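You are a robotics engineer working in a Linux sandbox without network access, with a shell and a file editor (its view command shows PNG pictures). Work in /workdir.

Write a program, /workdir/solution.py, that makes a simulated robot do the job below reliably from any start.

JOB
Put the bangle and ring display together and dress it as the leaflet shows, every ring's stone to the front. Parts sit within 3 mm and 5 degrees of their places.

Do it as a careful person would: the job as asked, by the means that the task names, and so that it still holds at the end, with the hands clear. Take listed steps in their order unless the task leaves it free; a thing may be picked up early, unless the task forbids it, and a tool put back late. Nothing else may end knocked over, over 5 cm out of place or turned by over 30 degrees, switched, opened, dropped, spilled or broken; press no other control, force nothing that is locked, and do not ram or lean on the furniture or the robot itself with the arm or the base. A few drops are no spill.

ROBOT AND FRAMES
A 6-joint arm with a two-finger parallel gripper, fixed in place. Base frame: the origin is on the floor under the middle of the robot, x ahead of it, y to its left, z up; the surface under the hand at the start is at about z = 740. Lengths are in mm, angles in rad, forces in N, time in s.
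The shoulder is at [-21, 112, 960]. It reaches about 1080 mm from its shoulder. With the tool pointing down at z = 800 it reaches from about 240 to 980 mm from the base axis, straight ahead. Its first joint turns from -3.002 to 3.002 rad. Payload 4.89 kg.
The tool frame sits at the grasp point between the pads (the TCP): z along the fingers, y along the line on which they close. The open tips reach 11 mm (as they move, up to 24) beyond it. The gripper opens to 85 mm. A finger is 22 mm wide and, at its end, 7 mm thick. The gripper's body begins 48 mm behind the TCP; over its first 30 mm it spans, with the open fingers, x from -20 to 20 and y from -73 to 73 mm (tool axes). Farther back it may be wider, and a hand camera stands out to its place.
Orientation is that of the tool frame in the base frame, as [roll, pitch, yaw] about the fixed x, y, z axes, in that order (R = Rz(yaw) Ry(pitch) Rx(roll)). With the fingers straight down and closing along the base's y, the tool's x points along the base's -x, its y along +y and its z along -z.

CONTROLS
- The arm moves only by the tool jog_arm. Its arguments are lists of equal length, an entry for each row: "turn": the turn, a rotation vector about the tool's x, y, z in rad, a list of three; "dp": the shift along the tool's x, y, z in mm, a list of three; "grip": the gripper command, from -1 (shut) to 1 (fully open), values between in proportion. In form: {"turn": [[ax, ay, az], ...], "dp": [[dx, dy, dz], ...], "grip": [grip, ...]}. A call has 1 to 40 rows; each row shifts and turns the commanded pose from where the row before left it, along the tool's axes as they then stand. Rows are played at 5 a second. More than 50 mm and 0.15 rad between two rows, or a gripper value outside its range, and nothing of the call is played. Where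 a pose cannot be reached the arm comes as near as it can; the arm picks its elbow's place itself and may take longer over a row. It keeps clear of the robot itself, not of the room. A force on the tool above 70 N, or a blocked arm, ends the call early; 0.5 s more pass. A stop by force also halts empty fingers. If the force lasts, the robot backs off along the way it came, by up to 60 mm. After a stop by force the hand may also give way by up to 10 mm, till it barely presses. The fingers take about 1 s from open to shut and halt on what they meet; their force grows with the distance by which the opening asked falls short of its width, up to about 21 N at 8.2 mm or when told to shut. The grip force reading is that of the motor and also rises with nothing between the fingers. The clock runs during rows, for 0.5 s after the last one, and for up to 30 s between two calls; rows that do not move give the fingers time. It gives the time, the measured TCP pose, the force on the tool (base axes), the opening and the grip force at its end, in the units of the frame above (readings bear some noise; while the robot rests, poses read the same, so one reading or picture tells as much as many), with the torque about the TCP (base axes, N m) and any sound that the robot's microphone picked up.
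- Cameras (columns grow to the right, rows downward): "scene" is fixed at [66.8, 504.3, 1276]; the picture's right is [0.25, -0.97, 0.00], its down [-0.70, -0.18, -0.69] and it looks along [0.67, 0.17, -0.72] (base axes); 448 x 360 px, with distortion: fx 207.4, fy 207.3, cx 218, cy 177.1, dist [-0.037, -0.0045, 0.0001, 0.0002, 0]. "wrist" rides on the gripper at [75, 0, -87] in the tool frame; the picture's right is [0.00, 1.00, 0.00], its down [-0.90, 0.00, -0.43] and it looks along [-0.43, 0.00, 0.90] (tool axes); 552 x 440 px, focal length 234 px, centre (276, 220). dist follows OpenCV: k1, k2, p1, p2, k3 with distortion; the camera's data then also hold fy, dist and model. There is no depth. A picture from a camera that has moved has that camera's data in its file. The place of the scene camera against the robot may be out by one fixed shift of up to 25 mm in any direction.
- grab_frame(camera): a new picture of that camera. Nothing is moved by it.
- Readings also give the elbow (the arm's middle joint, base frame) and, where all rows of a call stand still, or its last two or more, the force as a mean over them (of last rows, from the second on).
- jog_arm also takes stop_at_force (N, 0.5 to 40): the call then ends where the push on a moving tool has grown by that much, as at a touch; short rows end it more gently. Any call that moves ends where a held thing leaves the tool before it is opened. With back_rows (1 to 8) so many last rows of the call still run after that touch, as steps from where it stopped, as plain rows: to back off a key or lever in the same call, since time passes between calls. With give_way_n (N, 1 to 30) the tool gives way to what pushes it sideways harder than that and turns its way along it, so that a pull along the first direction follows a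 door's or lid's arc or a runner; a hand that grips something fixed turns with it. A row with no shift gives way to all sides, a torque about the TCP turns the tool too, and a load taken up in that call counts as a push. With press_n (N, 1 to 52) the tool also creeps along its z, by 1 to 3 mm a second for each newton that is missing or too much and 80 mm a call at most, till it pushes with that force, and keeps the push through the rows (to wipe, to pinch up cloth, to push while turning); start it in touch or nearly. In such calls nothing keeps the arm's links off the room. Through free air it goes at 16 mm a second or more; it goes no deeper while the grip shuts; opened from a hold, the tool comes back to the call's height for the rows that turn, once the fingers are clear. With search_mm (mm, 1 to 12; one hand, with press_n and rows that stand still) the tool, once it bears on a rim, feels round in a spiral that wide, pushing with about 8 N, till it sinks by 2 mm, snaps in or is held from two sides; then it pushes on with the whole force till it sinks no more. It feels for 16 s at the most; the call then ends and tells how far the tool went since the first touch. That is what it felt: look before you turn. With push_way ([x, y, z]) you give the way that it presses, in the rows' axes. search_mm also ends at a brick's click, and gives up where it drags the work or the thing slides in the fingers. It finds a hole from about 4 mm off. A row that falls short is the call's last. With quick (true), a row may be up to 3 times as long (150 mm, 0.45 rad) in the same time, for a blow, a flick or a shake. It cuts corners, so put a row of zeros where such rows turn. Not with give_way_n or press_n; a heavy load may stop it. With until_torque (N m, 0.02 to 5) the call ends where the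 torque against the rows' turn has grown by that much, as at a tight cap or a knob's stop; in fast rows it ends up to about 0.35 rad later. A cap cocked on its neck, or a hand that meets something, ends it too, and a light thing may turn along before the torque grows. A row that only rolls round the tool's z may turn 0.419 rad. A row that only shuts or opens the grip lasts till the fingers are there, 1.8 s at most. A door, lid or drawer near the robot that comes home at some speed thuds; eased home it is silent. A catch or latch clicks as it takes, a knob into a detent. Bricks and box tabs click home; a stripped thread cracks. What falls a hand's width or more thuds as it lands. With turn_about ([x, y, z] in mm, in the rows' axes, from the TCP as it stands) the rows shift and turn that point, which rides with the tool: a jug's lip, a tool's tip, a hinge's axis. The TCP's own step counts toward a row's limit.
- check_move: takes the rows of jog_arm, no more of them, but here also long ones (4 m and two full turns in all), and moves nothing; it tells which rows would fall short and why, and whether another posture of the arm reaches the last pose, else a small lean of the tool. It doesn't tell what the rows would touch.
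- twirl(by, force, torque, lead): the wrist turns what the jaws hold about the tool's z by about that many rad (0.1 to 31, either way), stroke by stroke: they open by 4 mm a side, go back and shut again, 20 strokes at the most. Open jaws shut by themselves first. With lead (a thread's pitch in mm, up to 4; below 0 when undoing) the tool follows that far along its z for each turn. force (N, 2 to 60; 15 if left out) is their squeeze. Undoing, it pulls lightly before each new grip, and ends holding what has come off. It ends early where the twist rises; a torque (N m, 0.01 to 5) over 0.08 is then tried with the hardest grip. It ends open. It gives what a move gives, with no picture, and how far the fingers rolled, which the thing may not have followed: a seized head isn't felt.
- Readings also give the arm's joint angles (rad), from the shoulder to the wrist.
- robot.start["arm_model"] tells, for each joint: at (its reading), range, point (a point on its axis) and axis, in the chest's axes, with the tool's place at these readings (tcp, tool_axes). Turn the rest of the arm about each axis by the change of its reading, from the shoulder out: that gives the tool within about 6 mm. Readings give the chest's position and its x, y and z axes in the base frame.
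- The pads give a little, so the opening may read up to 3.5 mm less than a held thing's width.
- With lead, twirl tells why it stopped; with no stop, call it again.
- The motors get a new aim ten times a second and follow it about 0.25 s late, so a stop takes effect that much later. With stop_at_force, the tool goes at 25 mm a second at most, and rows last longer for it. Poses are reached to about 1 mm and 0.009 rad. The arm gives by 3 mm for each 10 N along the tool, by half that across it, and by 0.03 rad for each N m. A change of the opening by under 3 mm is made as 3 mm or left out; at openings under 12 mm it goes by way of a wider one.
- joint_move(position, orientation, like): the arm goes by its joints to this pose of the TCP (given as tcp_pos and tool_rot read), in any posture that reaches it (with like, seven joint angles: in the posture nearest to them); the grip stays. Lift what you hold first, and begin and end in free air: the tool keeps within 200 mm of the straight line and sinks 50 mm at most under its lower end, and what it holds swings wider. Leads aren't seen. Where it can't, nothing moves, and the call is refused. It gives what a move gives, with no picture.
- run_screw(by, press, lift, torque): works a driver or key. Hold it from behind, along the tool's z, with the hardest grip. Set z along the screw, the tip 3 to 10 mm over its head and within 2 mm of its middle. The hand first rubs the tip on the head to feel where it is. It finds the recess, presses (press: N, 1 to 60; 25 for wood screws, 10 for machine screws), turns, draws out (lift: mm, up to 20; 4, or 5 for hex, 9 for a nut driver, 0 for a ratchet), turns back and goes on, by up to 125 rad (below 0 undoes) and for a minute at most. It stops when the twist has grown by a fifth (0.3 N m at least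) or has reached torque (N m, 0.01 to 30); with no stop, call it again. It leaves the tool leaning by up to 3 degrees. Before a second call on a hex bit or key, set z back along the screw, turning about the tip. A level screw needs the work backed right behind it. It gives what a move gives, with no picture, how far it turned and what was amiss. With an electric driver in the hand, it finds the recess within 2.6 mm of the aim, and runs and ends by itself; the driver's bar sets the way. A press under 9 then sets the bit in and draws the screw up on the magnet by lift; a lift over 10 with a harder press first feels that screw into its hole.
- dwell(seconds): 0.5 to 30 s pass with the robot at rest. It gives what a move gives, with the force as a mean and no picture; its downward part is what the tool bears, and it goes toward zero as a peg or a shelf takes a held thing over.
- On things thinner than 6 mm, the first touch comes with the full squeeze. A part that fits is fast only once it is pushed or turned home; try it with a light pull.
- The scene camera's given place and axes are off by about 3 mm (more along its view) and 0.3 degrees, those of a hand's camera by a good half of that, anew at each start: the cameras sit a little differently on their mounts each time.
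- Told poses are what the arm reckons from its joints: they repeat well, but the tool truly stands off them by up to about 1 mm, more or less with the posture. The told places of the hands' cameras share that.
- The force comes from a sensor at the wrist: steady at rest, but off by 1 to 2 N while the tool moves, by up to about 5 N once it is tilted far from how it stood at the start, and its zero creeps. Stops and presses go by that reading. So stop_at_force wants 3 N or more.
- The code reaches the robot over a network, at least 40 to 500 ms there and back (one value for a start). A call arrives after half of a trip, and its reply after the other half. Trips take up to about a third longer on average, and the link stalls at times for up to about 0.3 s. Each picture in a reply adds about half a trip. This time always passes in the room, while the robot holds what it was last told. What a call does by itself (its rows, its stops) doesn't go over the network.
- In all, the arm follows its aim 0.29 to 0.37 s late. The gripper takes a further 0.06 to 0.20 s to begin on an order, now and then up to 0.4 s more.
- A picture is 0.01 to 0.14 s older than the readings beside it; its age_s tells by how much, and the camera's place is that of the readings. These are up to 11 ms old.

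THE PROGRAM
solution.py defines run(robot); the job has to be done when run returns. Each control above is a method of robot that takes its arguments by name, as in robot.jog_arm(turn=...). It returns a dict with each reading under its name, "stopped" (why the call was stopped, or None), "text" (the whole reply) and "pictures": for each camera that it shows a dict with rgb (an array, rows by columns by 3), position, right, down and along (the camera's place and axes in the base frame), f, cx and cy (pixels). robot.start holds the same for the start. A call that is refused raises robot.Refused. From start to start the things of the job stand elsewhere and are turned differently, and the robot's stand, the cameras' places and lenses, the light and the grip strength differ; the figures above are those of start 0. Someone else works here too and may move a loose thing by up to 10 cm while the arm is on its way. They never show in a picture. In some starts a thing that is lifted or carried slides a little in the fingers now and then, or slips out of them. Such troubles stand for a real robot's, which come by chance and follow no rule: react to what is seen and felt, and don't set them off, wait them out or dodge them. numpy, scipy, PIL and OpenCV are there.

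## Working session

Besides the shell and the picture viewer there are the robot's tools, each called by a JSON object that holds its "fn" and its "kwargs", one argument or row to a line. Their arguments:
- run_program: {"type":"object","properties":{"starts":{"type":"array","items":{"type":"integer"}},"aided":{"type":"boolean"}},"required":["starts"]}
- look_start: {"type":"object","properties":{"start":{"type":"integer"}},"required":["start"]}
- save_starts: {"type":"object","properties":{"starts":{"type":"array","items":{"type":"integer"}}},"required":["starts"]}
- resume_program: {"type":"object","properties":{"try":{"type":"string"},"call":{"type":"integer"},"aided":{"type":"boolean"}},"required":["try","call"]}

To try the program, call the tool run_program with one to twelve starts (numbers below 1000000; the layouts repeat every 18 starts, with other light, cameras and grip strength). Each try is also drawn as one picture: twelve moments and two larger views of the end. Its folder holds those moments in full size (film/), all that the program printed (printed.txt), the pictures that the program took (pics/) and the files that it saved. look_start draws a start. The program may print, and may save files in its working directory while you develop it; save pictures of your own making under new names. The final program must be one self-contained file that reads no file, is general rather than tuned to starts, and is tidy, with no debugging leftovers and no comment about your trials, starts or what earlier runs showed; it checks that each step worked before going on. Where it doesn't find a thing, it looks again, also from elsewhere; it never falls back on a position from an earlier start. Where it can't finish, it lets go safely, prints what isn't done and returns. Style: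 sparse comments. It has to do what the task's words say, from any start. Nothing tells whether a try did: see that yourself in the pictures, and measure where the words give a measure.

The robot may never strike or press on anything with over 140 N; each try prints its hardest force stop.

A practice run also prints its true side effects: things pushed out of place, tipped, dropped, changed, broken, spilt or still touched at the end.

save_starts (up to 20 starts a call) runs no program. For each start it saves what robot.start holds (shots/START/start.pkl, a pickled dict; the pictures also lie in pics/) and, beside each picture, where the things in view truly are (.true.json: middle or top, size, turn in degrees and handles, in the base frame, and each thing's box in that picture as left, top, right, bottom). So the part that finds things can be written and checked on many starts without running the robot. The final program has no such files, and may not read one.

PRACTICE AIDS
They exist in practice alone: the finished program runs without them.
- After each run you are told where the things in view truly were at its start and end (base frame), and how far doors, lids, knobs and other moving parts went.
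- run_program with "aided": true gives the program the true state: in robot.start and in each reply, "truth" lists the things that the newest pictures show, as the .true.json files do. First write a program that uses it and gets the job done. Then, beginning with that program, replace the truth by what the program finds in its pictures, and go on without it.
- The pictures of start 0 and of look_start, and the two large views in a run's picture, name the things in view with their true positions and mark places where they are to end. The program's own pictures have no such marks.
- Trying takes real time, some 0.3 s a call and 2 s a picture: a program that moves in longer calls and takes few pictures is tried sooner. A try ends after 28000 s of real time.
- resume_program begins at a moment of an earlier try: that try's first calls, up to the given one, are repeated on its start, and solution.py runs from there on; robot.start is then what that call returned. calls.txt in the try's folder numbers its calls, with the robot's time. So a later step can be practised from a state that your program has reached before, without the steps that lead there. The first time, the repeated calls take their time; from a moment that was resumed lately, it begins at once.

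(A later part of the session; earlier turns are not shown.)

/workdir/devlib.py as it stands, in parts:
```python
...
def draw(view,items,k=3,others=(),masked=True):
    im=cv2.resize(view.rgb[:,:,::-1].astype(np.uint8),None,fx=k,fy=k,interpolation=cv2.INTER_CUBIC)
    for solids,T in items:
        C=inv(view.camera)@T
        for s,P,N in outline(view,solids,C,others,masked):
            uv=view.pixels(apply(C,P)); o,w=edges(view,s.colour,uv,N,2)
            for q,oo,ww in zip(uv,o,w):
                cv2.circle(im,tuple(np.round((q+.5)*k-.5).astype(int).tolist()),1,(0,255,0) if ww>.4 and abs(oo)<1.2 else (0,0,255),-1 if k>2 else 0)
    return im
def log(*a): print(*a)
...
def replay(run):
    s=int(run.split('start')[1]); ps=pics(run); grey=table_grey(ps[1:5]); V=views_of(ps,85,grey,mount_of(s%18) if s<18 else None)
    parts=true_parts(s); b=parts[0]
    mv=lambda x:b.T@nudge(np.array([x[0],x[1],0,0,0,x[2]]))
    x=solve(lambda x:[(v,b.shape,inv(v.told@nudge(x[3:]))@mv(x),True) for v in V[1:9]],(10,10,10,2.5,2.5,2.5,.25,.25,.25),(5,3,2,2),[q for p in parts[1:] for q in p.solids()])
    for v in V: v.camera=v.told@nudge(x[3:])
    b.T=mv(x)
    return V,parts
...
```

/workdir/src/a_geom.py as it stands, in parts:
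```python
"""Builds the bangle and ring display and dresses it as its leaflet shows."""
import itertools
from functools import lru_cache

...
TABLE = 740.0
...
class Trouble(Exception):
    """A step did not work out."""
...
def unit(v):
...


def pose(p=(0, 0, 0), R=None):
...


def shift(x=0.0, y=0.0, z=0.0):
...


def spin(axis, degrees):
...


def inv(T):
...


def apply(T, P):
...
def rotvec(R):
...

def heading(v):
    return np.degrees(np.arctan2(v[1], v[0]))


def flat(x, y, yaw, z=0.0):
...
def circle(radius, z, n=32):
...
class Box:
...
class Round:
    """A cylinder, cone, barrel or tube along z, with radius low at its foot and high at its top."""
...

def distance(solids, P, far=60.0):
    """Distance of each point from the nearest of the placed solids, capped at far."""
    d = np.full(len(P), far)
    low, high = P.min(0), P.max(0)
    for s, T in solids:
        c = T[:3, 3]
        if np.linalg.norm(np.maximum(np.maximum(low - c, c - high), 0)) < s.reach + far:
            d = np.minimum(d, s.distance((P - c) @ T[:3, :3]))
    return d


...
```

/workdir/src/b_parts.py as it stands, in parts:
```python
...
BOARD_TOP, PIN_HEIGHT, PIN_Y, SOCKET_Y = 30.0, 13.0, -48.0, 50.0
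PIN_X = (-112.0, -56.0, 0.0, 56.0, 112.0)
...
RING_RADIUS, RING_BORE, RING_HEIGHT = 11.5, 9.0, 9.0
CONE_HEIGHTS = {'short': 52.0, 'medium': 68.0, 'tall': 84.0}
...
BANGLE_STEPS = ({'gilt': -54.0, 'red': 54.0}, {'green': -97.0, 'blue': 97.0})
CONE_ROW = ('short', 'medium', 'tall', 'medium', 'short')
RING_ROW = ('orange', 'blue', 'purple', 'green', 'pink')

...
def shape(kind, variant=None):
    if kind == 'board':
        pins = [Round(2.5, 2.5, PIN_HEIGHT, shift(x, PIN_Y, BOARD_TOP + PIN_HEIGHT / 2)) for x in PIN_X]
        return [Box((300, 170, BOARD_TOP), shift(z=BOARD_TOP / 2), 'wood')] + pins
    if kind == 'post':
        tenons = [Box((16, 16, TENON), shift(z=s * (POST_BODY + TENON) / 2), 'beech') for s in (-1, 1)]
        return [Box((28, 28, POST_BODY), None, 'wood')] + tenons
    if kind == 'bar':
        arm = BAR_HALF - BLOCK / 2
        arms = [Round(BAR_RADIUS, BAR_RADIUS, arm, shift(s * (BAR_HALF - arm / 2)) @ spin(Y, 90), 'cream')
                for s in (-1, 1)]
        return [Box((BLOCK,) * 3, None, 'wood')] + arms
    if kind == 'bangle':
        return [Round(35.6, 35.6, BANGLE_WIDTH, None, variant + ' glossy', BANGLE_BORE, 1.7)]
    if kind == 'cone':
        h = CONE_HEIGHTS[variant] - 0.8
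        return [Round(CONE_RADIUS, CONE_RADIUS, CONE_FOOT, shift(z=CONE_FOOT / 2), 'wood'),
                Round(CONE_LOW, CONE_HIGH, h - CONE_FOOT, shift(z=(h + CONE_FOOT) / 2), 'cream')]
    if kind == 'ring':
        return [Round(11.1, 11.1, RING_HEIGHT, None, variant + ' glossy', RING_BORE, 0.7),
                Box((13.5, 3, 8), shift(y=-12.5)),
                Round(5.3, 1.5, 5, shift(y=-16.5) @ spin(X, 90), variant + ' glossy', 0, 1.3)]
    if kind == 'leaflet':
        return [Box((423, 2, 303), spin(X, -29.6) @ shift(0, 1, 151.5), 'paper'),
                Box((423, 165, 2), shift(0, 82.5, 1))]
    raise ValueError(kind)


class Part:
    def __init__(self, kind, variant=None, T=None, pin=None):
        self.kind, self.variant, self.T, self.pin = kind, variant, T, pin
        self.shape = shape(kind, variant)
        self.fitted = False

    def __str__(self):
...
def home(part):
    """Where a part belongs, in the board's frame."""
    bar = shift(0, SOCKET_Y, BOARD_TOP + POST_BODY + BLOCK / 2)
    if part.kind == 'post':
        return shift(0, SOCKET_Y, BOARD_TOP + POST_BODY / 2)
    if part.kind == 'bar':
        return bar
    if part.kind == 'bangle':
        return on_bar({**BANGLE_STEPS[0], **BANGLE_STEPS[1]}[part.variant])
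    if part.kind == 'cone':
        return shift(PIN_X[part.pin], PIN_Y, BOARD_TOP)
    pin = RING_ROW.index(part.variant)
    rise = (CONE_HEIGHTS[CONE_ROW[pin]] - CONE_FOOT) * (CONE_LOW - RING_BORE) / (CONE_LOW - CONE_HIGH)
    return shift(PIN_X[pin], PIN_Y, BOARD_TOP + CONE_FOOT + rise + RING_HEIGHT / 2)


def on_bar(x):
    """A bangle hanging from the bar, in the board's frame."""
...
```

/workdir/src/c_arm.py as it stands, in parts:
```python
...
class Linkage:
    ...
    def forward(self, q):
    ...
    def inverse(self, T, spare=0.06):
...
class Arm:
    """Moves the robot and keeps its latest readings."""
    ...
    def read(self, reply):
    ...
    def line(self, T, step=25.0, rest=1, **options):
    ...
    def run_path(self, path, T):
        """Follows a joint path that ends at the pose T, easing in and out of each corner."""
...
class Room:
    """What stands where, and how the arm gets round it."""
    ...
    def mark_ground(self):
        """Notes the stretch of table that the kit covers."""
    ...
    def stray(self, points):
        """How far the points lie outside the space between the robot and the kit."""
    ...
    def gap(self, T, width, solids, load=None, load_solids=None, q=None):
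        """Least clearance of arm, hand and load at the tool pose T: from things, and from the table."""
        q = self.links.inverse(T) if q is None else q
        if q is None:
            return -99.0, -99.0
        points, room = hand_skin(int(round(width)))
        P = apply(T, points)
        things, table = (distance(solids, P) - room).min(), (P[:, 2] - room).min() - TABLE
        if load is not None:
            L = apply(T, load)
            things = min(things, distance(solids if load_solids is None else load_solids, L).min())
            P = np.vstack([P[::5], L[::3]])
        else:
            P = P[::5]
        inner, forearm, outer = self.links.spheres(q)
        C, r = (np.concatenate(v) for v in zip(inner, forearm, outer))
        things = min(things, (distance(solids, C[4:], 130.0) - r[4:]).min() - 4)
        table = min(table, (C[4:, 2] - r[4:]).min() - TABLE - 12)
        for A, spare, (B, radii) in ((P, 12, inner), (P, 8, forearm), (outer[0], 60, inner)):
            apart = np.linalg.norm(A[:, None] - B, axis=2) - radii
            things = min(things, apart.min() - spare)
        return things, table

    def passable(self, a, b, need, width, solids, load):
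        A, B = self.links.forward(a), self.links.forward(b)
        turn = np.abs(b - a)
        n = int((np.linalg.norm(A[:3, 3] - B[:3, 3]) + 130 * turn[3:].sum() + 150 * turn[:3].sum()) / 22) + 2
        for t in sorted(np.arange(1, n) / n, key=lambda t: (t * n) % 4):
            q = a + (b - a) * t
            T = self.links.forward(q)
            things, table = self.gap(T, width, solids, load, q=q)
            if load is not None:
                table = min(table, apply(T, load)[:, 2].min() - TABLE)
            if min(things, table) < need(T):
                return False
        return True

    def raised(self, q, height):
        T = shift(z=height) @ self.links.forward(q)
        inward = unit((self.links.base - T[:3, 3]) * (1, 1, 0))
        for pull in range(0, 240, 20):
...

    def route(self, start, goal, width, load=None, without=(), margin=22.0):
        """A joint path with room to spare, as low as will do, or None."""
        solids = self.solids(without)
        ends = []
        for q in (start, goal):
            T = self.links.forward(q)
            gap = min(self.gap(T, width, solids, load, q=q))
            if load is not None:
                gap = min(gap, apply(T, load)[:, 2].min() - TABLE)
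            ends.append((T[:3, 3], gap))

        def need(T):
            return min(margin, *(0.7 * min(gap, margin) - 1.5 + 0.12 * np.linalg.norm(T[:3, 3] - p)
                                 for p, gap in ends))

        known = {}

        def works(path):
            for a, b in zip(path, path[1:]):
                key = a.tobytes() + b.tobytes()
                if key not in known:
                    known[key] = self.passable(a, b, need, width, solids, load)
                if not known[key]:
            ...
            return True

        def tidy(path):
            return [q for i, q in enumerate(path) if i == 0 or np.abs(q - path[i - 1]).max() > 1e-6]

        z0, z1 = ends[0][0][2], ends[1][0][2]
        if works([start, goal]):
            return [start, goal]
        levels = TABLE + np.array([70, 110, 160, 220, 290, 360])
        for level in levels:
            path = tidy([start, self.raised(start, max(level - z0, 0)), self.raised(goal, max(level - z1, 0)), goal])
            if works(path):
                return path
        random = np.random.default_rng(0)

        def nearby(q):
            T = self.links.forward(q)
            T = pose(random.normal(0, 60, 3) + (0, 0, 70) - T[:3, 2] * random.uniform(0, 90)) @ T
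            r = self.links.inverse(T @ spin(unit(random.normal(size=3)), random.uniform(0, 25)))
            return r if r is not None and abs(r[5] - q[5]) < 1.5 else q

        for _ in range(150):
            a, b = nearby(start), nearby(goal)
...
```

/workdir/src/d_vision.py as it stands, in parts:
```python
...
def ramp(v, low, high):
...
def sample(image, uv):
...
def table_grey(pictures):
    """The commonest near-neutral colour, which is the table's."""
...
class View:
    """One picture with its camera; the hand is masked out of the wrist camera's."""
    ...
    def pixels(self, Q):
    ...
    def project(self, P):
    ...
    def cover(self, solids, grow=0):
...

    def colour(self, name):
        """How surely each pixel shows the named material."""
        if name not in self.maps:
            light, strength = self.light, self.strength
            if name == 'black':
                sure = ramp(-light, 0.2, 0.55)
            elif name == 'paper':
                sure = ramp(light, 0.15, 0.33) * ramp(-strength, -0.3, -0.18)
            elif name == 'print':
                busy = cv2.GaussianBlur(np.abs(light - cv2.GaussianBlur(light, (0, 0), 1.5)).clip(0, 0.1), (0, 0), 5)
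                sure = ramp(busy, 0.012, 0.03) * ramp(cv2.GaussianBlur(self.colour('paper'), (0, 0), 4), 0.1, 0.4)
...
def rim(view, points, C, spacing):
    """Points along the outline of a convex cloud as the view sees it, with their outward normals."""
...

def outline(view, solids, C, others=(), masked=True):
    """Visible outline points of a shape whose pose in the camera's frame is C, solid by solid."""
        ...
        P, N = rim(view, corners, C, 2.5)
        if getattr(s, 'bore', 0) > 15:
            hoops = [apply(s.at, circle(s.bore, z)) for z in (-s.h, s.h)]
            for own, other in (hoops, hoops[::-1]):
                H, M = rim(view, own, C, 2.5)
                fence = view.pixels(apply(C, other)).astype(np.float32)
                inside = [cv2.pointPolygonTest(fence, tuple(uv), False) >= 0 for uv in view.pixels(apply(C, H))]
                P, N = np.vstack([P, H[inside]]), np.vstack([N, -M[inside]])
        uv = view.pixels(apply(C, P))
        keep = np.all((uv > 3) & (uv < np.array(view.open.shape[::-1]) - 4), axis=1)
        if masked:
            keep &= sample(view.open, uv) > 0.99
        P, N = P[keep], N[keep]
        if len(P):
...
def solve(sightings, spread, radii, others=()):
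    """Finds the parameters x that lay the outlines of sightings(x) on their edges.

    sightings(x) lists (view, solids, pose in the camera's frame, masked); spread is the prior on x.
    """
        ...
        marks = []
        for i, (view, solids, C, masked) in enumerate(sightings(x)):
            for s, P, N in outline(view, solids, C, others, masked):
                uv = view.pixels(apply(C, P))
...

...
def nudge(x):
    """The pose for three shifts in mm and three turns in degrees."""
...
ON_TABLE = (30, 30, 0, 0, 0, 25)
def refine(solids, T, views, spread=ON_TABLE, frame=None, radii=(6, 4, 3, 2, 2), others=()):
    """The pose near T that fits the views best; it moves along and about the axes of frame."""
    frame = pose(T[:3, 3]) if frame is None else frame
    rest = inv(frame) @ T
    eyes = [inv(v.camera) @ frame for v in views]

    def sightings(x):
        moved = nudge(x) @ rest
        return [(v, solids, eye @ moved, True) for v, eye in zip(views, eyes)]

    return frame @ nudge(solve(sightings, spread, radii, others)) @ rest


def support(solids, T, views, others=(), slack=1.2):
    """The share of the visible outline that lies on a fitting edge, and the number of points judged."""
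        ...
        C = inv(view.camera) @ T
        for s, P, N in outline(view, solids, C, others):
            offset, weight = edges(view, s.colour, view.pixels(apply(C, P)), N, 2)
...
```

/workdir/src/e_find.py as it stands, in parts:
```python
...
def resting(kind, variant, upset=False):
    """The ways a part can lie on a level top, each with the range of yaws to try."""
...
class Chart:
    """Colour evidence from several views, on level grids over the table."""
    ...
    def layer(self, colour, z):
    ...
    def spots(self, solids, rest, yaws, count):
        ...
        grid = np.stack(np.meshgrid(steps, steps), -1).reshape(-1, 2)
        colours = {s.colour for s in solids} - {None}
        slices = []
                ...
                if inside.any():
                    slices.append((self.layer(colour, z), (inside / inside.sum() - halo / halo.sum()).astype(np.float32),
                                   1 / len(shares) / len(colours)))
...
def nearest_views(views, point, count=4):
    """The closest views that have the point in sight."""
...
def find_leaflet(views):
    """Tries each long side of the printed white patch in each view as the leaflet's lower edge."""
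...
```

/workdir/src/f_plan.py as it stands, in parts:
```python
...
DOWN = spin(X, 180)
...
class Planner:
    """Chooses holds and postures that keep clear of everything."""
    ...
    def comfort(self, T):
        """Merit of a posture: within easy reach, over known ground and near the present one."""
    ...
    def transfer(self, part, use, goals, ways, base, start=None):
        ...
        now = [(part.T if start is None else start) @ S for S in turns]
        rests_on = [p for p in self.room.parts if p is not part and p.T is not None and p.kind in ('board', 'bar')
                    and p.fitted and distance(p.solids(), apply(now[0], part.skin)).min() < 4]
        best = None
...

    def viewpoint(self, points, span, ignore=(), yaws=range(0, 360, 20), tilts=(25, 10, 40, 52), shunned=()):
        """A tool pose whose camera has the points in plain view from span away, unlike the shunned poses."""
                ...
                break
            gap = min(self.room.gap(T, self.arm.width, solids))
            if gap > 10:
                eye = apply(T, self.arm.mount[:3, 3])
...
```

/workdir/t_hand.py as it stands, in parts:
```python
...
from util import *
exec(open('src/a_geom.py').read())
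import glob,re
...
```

View /workdir/v/m.png

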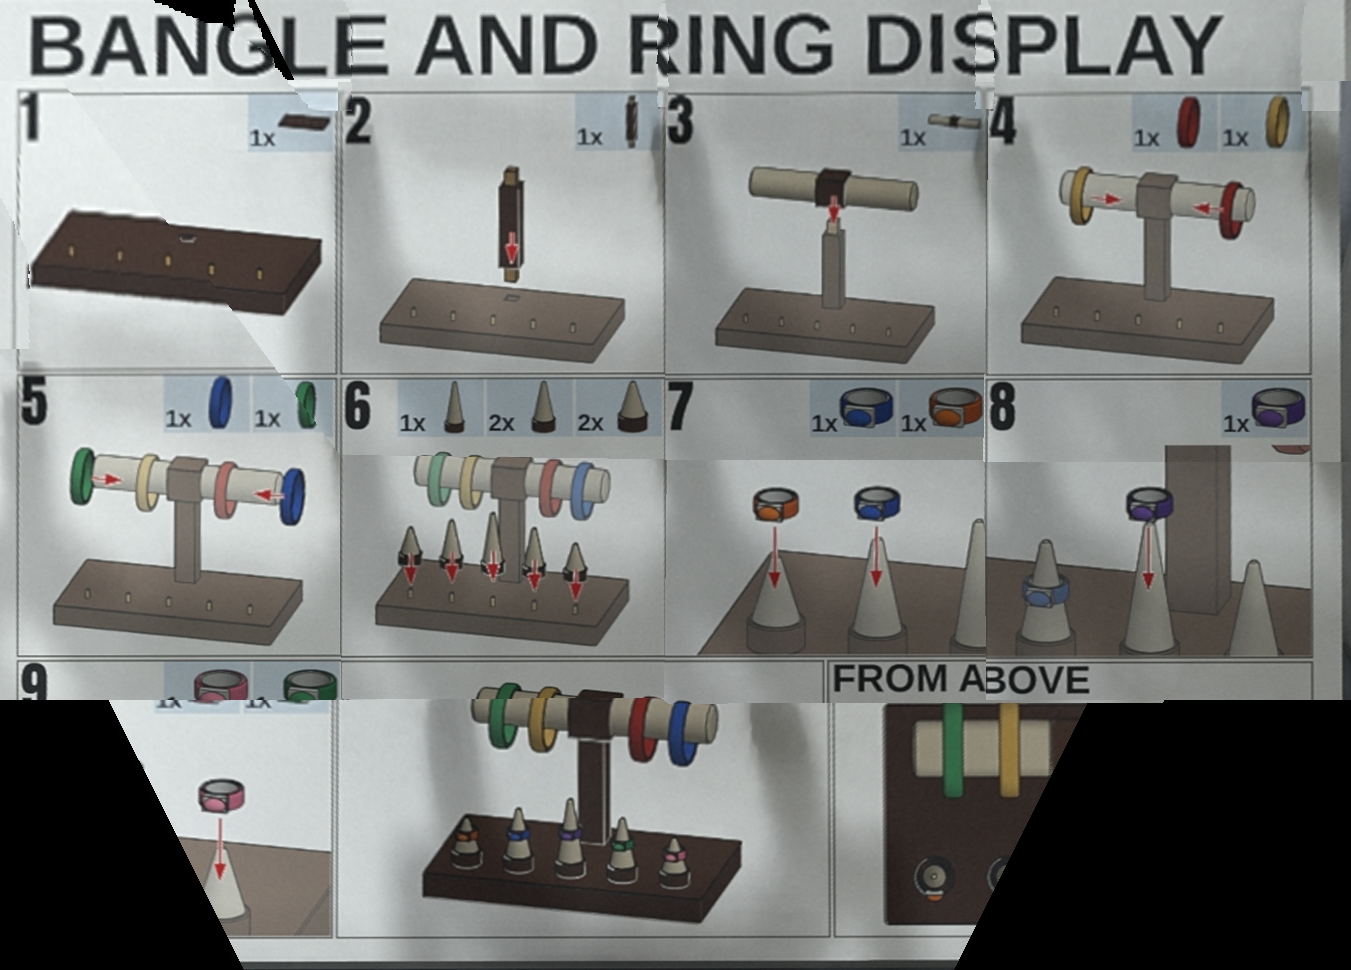

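```bash
cd /workdir && cp -r src src_old1 && python - <<'EOF'
import re
def sub(f,a,b,n=1):
    s=open(f).read(); assert s.count(a)>=1,(f,a); open(f,'w').write(s.replace(a,b) if n==0 else s.replace(a,b,n))
# geometry
sub('src/a_geom.py','import itertools\n','import copy\nimport itertools\n')
sub('src/a_geom.py','''def distance(solids, P''','''def moved(solid, T):
    solid = copy.copy(solid)
    solid.at = T @ solid.at
    return solid


def distance(solids, P''')
sub('src/a_geom.py','''def heading(v):''','''def apart(A, B):
    return np.linalg.norm(A[:3, 3] - B[:3, 3])


def heading(v):''')
# parts
sub('src/b_parts.py',"RING_ROW = ('orange', 'blue', 'purple', 'green', 'pink')","RING_STEPS = (('orange', 'blue'), ('purple',), ('green', 'pink'))\nRING_ROW = sum(RING_STEPS, ())")
sub('src/b_parts.py',"""        return [Round(11.1, 11.1, RING_HEIGHT, None, variant + ' glossy', RING_BORE, 0.7),
                Box((13.5, 3, 8), shift(y=-12.5)),
                Round(5.3, 1.5, 5, shift(y=-16.5) @ spin(X, 90), variant + ' glossy', 0, 1.3)]""",
"""        facets = [Box((13.5, 3, 0.1), shift(0, -12.5, z), 'silver') for z in (-4, 4)]
        return [Round(11.1, 11.1, RING_HEIGHT, None, variant + ' glossy', RING_BORE, 0.7),
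                Box((13.5, 3, 8), shift(y=-12.5)),
                Round(5.3, 1.5, 5, shift(y=-16.5) @ spin(X, 90), variant + ' glossy', 0, 1.3)] + facets""")
sub('src/b_parts.py',"""        self.fitted = False
""","""        self.mounted = False
        self.last = None
""")
sub('src/b_parts.py',"""    pin = RING_ROW.index(part.variant)
    rise""","""    return on_cone(part.pin)


def on_cone(pin):
    \"\"\"A ring seated on the cone of this pin, in the board's frame.\"\"\"
    rise""")
sub('src/f_plan.py','p.fitted and','(p.mounted or p.kind == \'board\') and')
sub('src/f_plan.py',"p.kind in ('board', 'bar')","p.kind in ('board', 'bar', 'cone')")
# vision
sub('src/d_vision.py',"""            elif name == 'print':""","""            elif name == 'silver':
                sure = ramp(light, 0.1, 0.35) * ramp(-strength, -0.2, -0.1)
            elif name == 'bare':
                sure = ramp(-np.abs(light + 0.15), -0.6, -0.45) * ramp(-strength, -0.16, -0.1)
            elif name == 'print':""")
sub('src/d_vision.py',"""            if name == 'black':
                sure = ramp(-light, 0.2, 0.55)
            elif name == 'paper':""","""            if name == 'paper':""")
sub('src/d_vision.py','''    def colour(self, name):''','''    def masking(self, solids):
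        view = copy.copy(self)
        view.open = self.open * (1 - self.cover(solids, 3))
        return view

    def colour(self, name):''')
sub('src/d_vision.py','''        if getattr(s, 'bore', 0) > 15:
            hoops = [apply(s.at, circle(s.bore, z)) for z in (-s.h, s.h)]
            for own, other in (hoops, hoops[::-1]):
                H, M = rim(view, own, C, 2.5)
                fence = view.pixels(apply(C, other)).astype(np.float32)
                inside = [cv2.pointPolygonTest(fence, tuple(uv), False) >= 0 for uv in view.pixels(apply(C, H))]
                P, N = np.vstack([P, H[inside]]), np.vstack([N, -M[inside]])
''','''        if getattr(s, 'bore', 0):
            for H, M in mouth(view, s, C):
                P, N = np.vstack([P, H]), np.vstack([N, M])
''')
sub('src/d_vision.py','''def outline(view''','''def mouth(view, tube, C):
    """The edges round a bore: a ring's bore is lined with metal, a bangle's shows what lies behind it."""
    hoops = sorted((apply(tube.at, circle(tube.bore, z)) for z in (-tube.h, tube.h)),
                   key=lambda hoop: np.linalg.norm(apply(C, hoop.mean(0))))
    for own, other in (hoops,) if tube.bore == RING_BORE else (hoops, hoops[::-1]):
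        P, N = rim(view, own, C, 2.5)
        fence = view.pixels(apply(C, other)).astype(np.float32)
        keep = [tube.bore == RING_BORE or cv2.pointPolygonTest(fence, tuple(uv), False) >= 0
                for uv in view.pixels(apply(C, P))]
        yield P[keep], -N[keep]


def outline(view''')
sub('src/d_vision.py','''    """The pose near T that fits the views best; it moves along and about the axes of frame."""
    frame = pose(T[:3, 3]) if frame is None else frame
    rest = inv(frame) @ T
    eyes = [inv(v.camera) @ frame for v in views]

    def sightings(x):
        moved = nudge(x) @ rest
        return [(v, solids, eye @ moved, True) for v, eye in zip(views, eyes)]

    return frame @ nudge(solve(sightings, spread, radii, others)) @ rest
''','''    """The pose near T that fits the views best.

    It moves along and about the axes of frame, as freely as spread says: six sizes, or rows of likely nudges.
    """
    frame = pose(T[:3, 3]) if frame is None else frame
    rest = inv(frame) @ T
    eyes = [inv(v.camera) @ frame for v in views]
    ways = np.array(spread if np.ndim(spread) == 2 else np.diag(spread), float)
    sizes = np.linalg.norm(ways, axis=1)
    ways /= np.maximum(sizes, 1e-9)[:, None]

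    def sightings(x):
        there = nudge(x @ ways) @ rest
        return [(v, solids, eye @ there) for v, eye in zip(views, eyes)]

    return frame @ nudge(solve(sightings, sizes, radii, others) @ ways) @ rest
''')
sub('src/d_vision.py',"(view, solids, pose in the camera's frame, masked)","(view, solids, pose in the camera's frame)")
sub('src/d_vision.py',"for i, (view, solids, C, masked) in","for i, (view, solids, C) in")
sub('src/d_vision.py',"outline(view, solids, C, others, masked)","outline(view, solids, C, others)")
sub('src/d_vision.py',"def outline(view, solids, C, others=(), masked=True):","def outline(view, solids, C, others=()):")
sub('src/d_vision.py',"""        if masked:
            keep &= sample(view.open, uv) > 0.99
""","""        keep &= sample(view.open, uv) > 0.99
""")
sub('src/e_find.py',"colours = {s.colour for s in solids} - {None}","colours = {s.colour for s in solids} - {None, 'silver'}")
sub('src/e_find.py',"self.layer(colour, z), (inside","self.layer(colour.split()[0], z), (inside")
# routes
sub('src/c_arm.py',"""            if min(things, table) < need(T):
                return False""","""            if np.any(np.array([things, table]) < need(T)):
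                return False""")
sub('src/c_arm.py',"""    def route(self, start, goal, width, load=None, without=(), margin=22.0):
        \"\"\"A joint path with room to spare, as low as will do, or None.\"\"\"""","""    def route(self, start, goal, width, load=None, without=(), height=0.0, margin=22.0):
        \"\"\"A joint path with room to spare that clears the table by height between its ends, or None.\"\"\"""")
sub('src/c_arm.py',"""            gap = min(self.gap(T, width, solids, load, q=q))
            if load is not None:
                gap = min(gap, apply(T, load)[:, 2].min() - TABLE)
            ends.append((T[:3, 3], gap))

        def need(T):
            return min(margin, *(0.7 * min(gap, margin) - 1.5 + 0.12 * np.linalg.norm(T[:3, 3] - p)
                                 for p, gap in ends))
""","""            things, table = self.gap(T, width, solids, load, q=q)
            if load is not None:
                table = min(table, apply(T, load)[:, 2].min() - TABLE)
            ends.append((T[:3, 3], min(things, table, margin), table))

        def need(T):
            room = min(margin, *(0.7 * gap - 1.5 + 0.12 * np.linalg.norm(T[:3, 3] - p) for p, gap, _ in ends))
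            rise = min(height, *(table - 30 + 0.8 * np.linalg.norm((T[:3, 3] - p)[:2]) for p, _, table in ends))
            return room, max(room, rise)
""")
sub('src/c_arm.py',"np.array([70, 110, 160, 220, 290, 360])","np.array([80, 130, 170, 220, 290, 360])")
sub('src/c_arm.py',"""        random = np.random.default_rng(0)
""","""        if height:
            return self.route(start, goal, width, load, without, 0.0, margin)
        random = np.random.default_rng(0)
""")
sub('src/c_arm.py',"""            apart = np.linalg.norm(A[:, None] - B, axis=2) - radii
            things = min(things, apart.min() - spare)""","""            things = min(things, (np.linalg.norm(A[:, None] - B, axis=2) - radii).min() - spare)""")
sub('devlib.py',"outline(view,solids,C,others,masked)","outline(view,solids,C,others)")
sub('devlib.py',"@mv(x),True)","@mv(x))")
EOF
cat > src/g_eyes.py <<'EOF'


# ---------------------------------------------------------------- looking

# How freely a fit may move a part that sits on the stand, in the board's axes.
PLAY = {'post': (2, 2, 6, 2, 2, 2), 'bar': (2, 2, 6, 2, 2, 2), 'cone': (2, 2, 6, 3, 3, 0),
        'bangle': (8, 0.5, 0.5, 0, 4, 4), 'ring': (0.5, 0.5, 3, 3, 3, 20)}


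class Eyes:
    """Takes the arm to where it can see, and keeps the room's model true."""

    def __init__(self, robot):
        self.robot = robot
        self.arm = Arm(robot)
        self.room = Room(self.arm.links)
        self.planner = Planner(self.arm, self.room)
        self.grey = table_grey([robot.start['pictures']['wrist']])
        self.fix = np.eye(4)
        self.held, self.hold = None, None
        self.leaflet, self.board, self.post, self.bar = (Part(kind) for kind in ('leaflet', 'board', 'post', 'bar'))
        self.bangles = {c: Part('bangle', c) for step in BANGLE_STEPS for c in step}
        self.cones = [Part('cone', size, pin=pin) for pin, size in enumerate(CONE_ROW)]
        self.rings = {c: Part('ring', c, pin=pin) for pin, c in enumerate(RING_ROW)}
        self.kit = [self.post, self.bar, *self.bangles.values(), *self.cones, *self.rings.values()]
        self.room.parts = [self.leaflet, self.board] + self.kit

    def go(self, T):
        """Takes the hand, and what it holds, round everything to the pose T."""
        goal = self.arm.links.inverse(T, 0.0)
        load = None if self.held is None else apply(self.hold, self.held.skin)
        path = None if goal is None else self.room.route(self.arm.q, goal, self.arm.width, load, height=95.0)
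        if path is None:
            raise Trouble('there is no free way for the arm')
        stopped = self.arm.run_path(path, T)
        if stopped:
            raise Trouble(f'the arm was stopped: {stopped}')

    def rise(self):
        height = TABLE + 330 - self.arm.T[2, 3]
        if height > 5:
            self.go(self.arm.links.forward(self.room.raised(self.arm.q, height)))

    def load(self):
        return [] if self.held is None else self.held.solids(self.arm.T @ self.hold)

    def develop(self, picture, tool, width):
        view = View(picture, self.grey, tool, width)
        view.camera = view.told @ self.fix
        return view

    def look(self, T=None):
        if T is not None:
            self.go(T)
        return self.develop(self.robot.grab_frame(camera='wrist')['pictures']['wrist'], self.arm.T, self.arm.width)

    def views_of(self, points, span, count, ignore=(), **options):
        """Pictures of the points from count different sides."""
        views = []
        load = None if self.held is None else apply(self.hold, self.held.skin)
        for _ in range(count):
            for longer in (1.0, 1.25, 1.6, 2.2):
                T = self.planner.viewpoint(points, span * longer, load, ignore, [v.tool for v in views], **options)
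                if T is not None:
                    views.append(self.look(T).masking(self.load()))
                    break
        return views

    def overhead(self, point, yaws):
        """Pictures from high over a point, or as near to it as the arm goes."""
        base, views = self.arm.links.base, []
        out = (point - base) * (1, 1, 0)
        for yaw in yaws:
            for radius in np.clip(np.linalg.norm(out), 480, 720) - np.array([0, 60, -60, 120]):
                T = flat(*(base + radius * unit(out))[:2], heading(out) + 180 + yaw, 360) @ DOWN
                if self.planner.comfort(T) is not None and min(self.room.gap(T, 85, self.room.solids())) > 15:
                    views.append(self.look(T).masking(self.load()))
                    break
        return views

    # The board, and the stand that grows on it.

    def find_board(self):
        """Finds the board and the leaflet; returns the pictures taken for it."""
        start, board = self.robot.start['pictures'], self.board
        first = self.develop(start['wrist'], self.arm.T, self.arm.width)
        views = [View(start['scene'], table_grey([start['scene']])), first]
        ahead = self.arm.T[:3, 3] - self.arm.links.base
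        self.arm.line(shift(z=max(TABLE + 360 - self.arm.T[2, 3], 0)) @ self.arm.T)
        for swing in (0, 35, -35, 70, -70):
            spots = Chart(views, self.arm.links.base, 1050, 7).spots(board.shape, flat(0, 0, 0), 180, 1)
            if spots and spots[0][0] > 0.3:
                above = self.overhead(spots[0][1][:3, 3], (-135, -45, 45, 135))
                self.grey = table_grey([v.picture for v in above])
                above = [self.develop(v.picture, v.tool, v.width) for v in above]
                T = refine(board.shape, spots[0][1], above, radii=(10, 7, 4, 3, 2))
                if support(board.shape, T, above, slack=2.5)[0] > 0.6:
                    board.T = T
                    self.leaflet.T = find_leaflet(above + [self.develop(first.picture, first.tool, first.width)])
                    return above
            views += self.overhead(self.arm.links.base + apply(spin(Z, swing), ahead), (0, 120))
        raise Trouble('the board was not found')

    def calibrate(self, views):
        """Fits the camera's true place on the hand to the board's edges, and tells the board's front from its back."""
        board, others = self.board, self.room.solids((self.board,))

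        def there(x):
            return board.T @ nudge(np.array([x[0], x[1], 0, 0, 0, x[2]]))

        x = solve(lambda x: [(v, board.shape, inv(v.told @ nudge(x[3:])) @ there(x)) for v in views],
                  (10, 10, 10, 2.5, 2.5, 2.5, 0.25, 0.25, 0.25), (5, 3, 2, 2), others)
        self.fix, T = nudge(x[3:]), there(x)
        log('calibrate', x)
        for view in views:
            view.camera = view.told @ self.fix

        def pins(T):
            tops = np.array([(x, PIN_Y, BOARD_TOP + PIN_HEIGHT - 1) for x in PIN_X if x])
            around = tops[:, None] + circle(9, 0, 8)
            return sum((np.abs(sample(v.rgb, v.project(apply(T, tops)))
                               - np.median(sample(v.rgb, v.project(apply(T, around))), axis=1)).sum(1)
                        * sample(v.open, v.project(apply(T, tops)))).sum() for v in views)

        board.T = max((T, T @ spin(Z, 180)), key=pins)

    def stand(self, without=None):
        """The board and the parts plugged into it: the parts, and their shape in the board's frame."""
        parts = [self.board] + [p for p in (self.post, self.bar, *self.cones) if p.mounted and p is not without]
        return parts, [moved(s, inv(self.board.T) @ p.T) for p in parts for s in p.shape]

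    def align(self, view, point, without=None):
        """How the stand in this view is shifted from its model near a point; None if it is not there."""
        parts, solids = self.stand(without)
        others = self.room.solids(parts) + self.load()
        T = refine(solids, self.board.T, [view], (2, 2, 0, 0, 0, 0.3), pose(point), (6, 4, 3, 2), others)
        share, count = support(solids, T, [view], others)
        D = T @ inv(self.board.T)
        log(' align', round(share, 2), count, apply(D, point) - point, np.degrees(rotvec(D))[2:])
        return D if share > 0.45 and np.linalg.norm(apply(D, point) - point) < 4 else None

    def measure_stand(self, lost=False):
        """Measures afresh where the stand is; if it is lost, looks for it from high up first."""
        board = self.board
        parts, solids = self.stand()
        riders = [board] + [p for p in self.kit if p.mounted]

        def adopt(guesses, views):
            fits = [refine(solids, T, views, radii=(10, 7, 4, 3, 2), others=self.room.solids(riders)) for T in guesses]
            shares = [support(solids, T, views, self.room.solids(parts), 1.6)[0] for T in fits]
            log(' stand', np.round(shares, 2), [((T - board.T)[:2, 3], np.degrees(rotvec(T @ inv(board.T)))[2:]) for T in fits])
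            if max(shares, default=0) < 0.5:
                return False
            D = fits[np.argmax(shares)] @ inv(board.T)
            for part in riders:
                part.T = D @ part.T
            return True

        for yaws in ((-45, 135), (45, -135), (0, 180)):
            if lost:
                self.rise()
                views = self.overhead(board.T[:3, 3], yaws)
                spots = Chart(views, board.T[:3, 3], 400, 5).spots(board.shape, flat(0, 0, 0), 180, 2)
                if not adopt([board.T] + [T if T[:3, 0] @ board.T[:3, 0] > 0 else T @ spin(Z, 180) for _, T in spots], views):
                    continue
            corners = apply(board.T, board.shape[0].corners)
            if adopt([board.T], self.views_of(corners, 300, 2, riders, tilts=(10, 25, 0, -10))):
                return
            lost = True
        raise Trouble('the board was not found again')

    # The parts.

    def rate(self, part, guess, views, spread=ON_TABLE, frame=None, radii=(7, 5, 3, 2, 2)):
        """Fits a part near the guess; returns how well the views bear it out, and its pose."""
        others = self.room.solids((part,))
        T = refine(part.shape, guess, views, spread, frame, radii, others)
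        if part.kind in ('bangle', 'cone'):
            T = T @ spin(Z, heading(T[:3, :3].T @ guess[:3, 0]))
        share, count = support(part.shape, T, views, others)
        return share * count / (count + 8), T

    def best_fit(self, part, guesses, views, mounted):
        """The best fit from the most promising of the guesses, as (share, pose)."""
        others = self.room.solids((part,))
        guesses = sorted(guesses, key=lambda T: -support(part.shape, T, views, others, 2.5)[0])[:3]
        if not mounted:
            return max((self.rate(part, T, views) for T in guesses), key=lambda fit: fit[0])
        return max((self.rate(part, T, views, PLAY[part.kind], pose(T[:3, 3], self.board.T[:3, :3])) for T in guesses),
                   key=lambda fit: fit[0])

    def sight(self, part, views, needed=0.4):
        """Fits a part to close views of the place where it is thought to be; tells whether it is there."""
        guesses = [part.T]
        if part.kind == 'ring':
            band = part.T if part.mounted else refine(part.shape[:1], part.T, views, (30, 30, 0, 0, 0, 0))
            guesses = [band @ spin(Z, yaw) for yaw in range(0, 360, 15)]
        elif part.kind == 'bangle' and part.mounted:
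            guesses = [pose(x * self.board.T[:3, 0]) @ part.T for x in range(-15, 16, 3)]
        share, T = self.best_fit(part, guesses, views, part.mounted)
        log(' sight', part, round(share, 2), (T - part.T)[:3, 3], np.degrees(rotvec(T @ inv(part.T))))
        if share > needed:
            part.T = T
        return share > needed

    def candidates(self, part, chart, count, upset=False):
        """Places in the chart where a part like this may lie, best first, as (merit, pose, variant)."""
        known, found = self.room.solids((part,)), []
        ways = resting(part.kind, part.variant) + (resting(part.kind, part.variant, True) if upset else [])
        for (rest, yaws), level in itertools.product(ways, (0, BOARD_TOP) if upset else (0,)):
            for score, T in chart.spots(part.shape, flat(0, 0, 0, level) @ rest, yaws, count):
                over_board = distance(self.board.solids(), np.array([[*T[:2, 3], TABLE + 15]]))[0] < 0
                if score > 0.15 and over_board == (level > 0) and distance(known, apply(T, part.skin)).min() > -4:
                    near = nearest_views(chart.views, T[:3, 3], 5)
                    variants = CONE_HEIGHTS if part.kind == 'cone' else (part.variant,)
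                    fits = [(*self.rate(Part(part.kind, v), T, near, radii=(4, 3, 2, 2)), v) for v in variants]
                    share, T, variant = max(fits, key=lambda fit: fit[0])
                    found.append((share + score, T, variant))
        found.sort(key=lambda f: -f[0])
        log(' candidates', part, [(round(m, 2), T[:2, 3].round(), v) for m, T, v in found])
        return found

    def perches(self, part):
        """The places on the stand where a part may have come to rest."""
        if part.kind == 'bangle':
            places = [on_bar(x) for x in range(-126, 127, 4) if abs(x) > 28 and self.bar.mounted]
        elif part.kind == 'ring':
            places = [on_cone(c.pin) @ spin(Z, yaw) for c in self.cones if c.mounted for yaw in range(0, 360, 20)]
        else:
            places = [home(part)] if part is not self.bar or self.post.mounted else []
        return [self.board.T @ T for T in places]

    def confirm(self, part, T, mounted=False):
        """Takes a close look at a likely place; tells whether the part is there."""
        part.T, part.mounted = T, mounted
        points = apply(T, part.skin)
        span = 150 + 0.5 * np.linalg.norm(np.ptp(points, axis=0))
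        views = self.views_of(points, span, 1, (part,), tilts=(10, 25, 0, 40, 52))
        if not self.sight(part, views, 0.5):
            part.T, part.mounted = None, False
        return part.T is not None

    def sweeps(self, centre):
        """Pictures of ever more of the table, each lot with the middle and half width of what it shows."""
        yield self.views_of(centre[None], 300, 2, self.kit), centre, 260
        yield self.views_of(centre[None], 380, 2, self.kit, tilts=(40, 52, 25)), centre, 400
        middle = self.board.T[:3, 3]
        yield self.views_of(middle[None] + 90 * Z, 300, 3, self.kit, tilts=(25, 10, 40)), middle, 300
        for point in sorted(middle + circle(330, 0, 7), key=lambda p: np.linalg.norm(p - centre)):
            if self.room.stray([point]) < 150:
                yield self.views_of(point[None], 340, 2, self.kit), point, 330

    def find(self, part):
        """Looks for a part: round where it was last seen, on the stand, and then all over the table."""
        if part.T is not None:
            part.last = part.T[:3, 3]
        part.T, part.mounted = None, False
        log('FIND', part, part.last)
        tried = []
        centre = self.board.T[:3, 3] if part.last is None else np.array([*part.last[:2], TABLE])
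        for views, centre, half in self.sweeps(centre):
            chart = Chart(views, centre, half, 2.5, self.room.solids((self.board,))[1:])
            likely = [(merit - 0.25, T, False) for merit, T, variant in self.candidates(part, chart, 4, True)
                      if variant == part.variant and merit > 0.55]
            if views and self.perches(part):
                share, T = self.best_fit(part, self.perches(part), views, True)
                likely += [(share, T, True)] if share > 0.35 else []
            for _, T, mounted in sorted(likely, key=lambda place: -place[0])[:3]:
                if sum(apart(T, other) < 12 for other in tried) < 2:
                    tried.append(T)
                    if self.confirm(part, T, mounted):
                        return
        raise Trouble(f'the {part} was not found')

    def search(self, views):
        """Looks for all parts in the views, large ones first; returns the likely places of each."""
        centre, places = self.board.T[:3, 3], {}
        for part in self.kit:
            part.T = None
        chart = Chart(views, centre, 620, 3, self.room.solids((self.board,))[1:])
        cones = self.candidates(self.cones[1], chart, 9)
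        for part in self.kit:
            if part is self.rings[RING_ROW[0]]:
                chart = Chart(views, centre, 620, 3, self.room.solids()[1:])
            found = cones if part.kind == 'cone' else self.candidates(part, chart, 5)
            places[part] = [(merit, T) for merit, T, variant in found if variant == part.variant and merit > 0.45
                            and all(p.T is None or apart(p.T, T) > 20 for p in self.kit)]
            if places[part] and places[part][0][0] > 0.7:
                part.T = places[part][0][1]
        self.room.mark_ground()
        return places

    def survey(self):
        """Finds the board, the leaflet and as many of the parts as can be seen."""
        views, board = self.find_board(), self.board
        self.search(views)
        views += self.views_of(apply(board.T, board.shape[0].corners), 270, 4, (board,), tilts=(10, 25, 0, -10))
        self.calibrate(views)
        for kinds in (('post', 'bar', 'cone'), ('bangle', 'ring')):
            seen = [p.T[:3, 3] for p in self.kit if p.kind in kinds and p.T is not None]
            if seen:
                views += self.views_of(np.median(seen, axis=0)[None], 340, 3, self.kit)
        for part, places in self.search(views).items():
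            if part.kind == 'ring' or part.T is None:
                any(self.confirm(part, T) for _, T in places)
        self.room.mark_ground()
EOF
python - <<'EOF'
def sub(f,a,b,n=1):
    s=open(f).read(); assert s.count(a)>=1,(f,a); open(f,'w').write(s.replace(a,b) if n==0 else s.replace(a,b,n))
f='/workdir/src/f_plan.py'
sub(f,"def viewpoint(self, points, span, ignore=(), yaws=range(0, 360, 20), tilts=(25, 10, 40, 52), shunned=()):","def viewpoint(self, points, span, load, ignore, shunned, yaws=range(0, 360, 20), tilts=(25, 10, 40, 52)):")
sub(f,"""            gap = min(self.room.gap(T, self.arm.width, solids))
            if gap > 10:""","""            gap = min(self.room.gap(T, self.arm.width, solids, load))
            if gap > 10 and (load is None or apply(T, load)[:, 2].min() > TABLE + 40):""")
EOF
```

```text
(no output)
```

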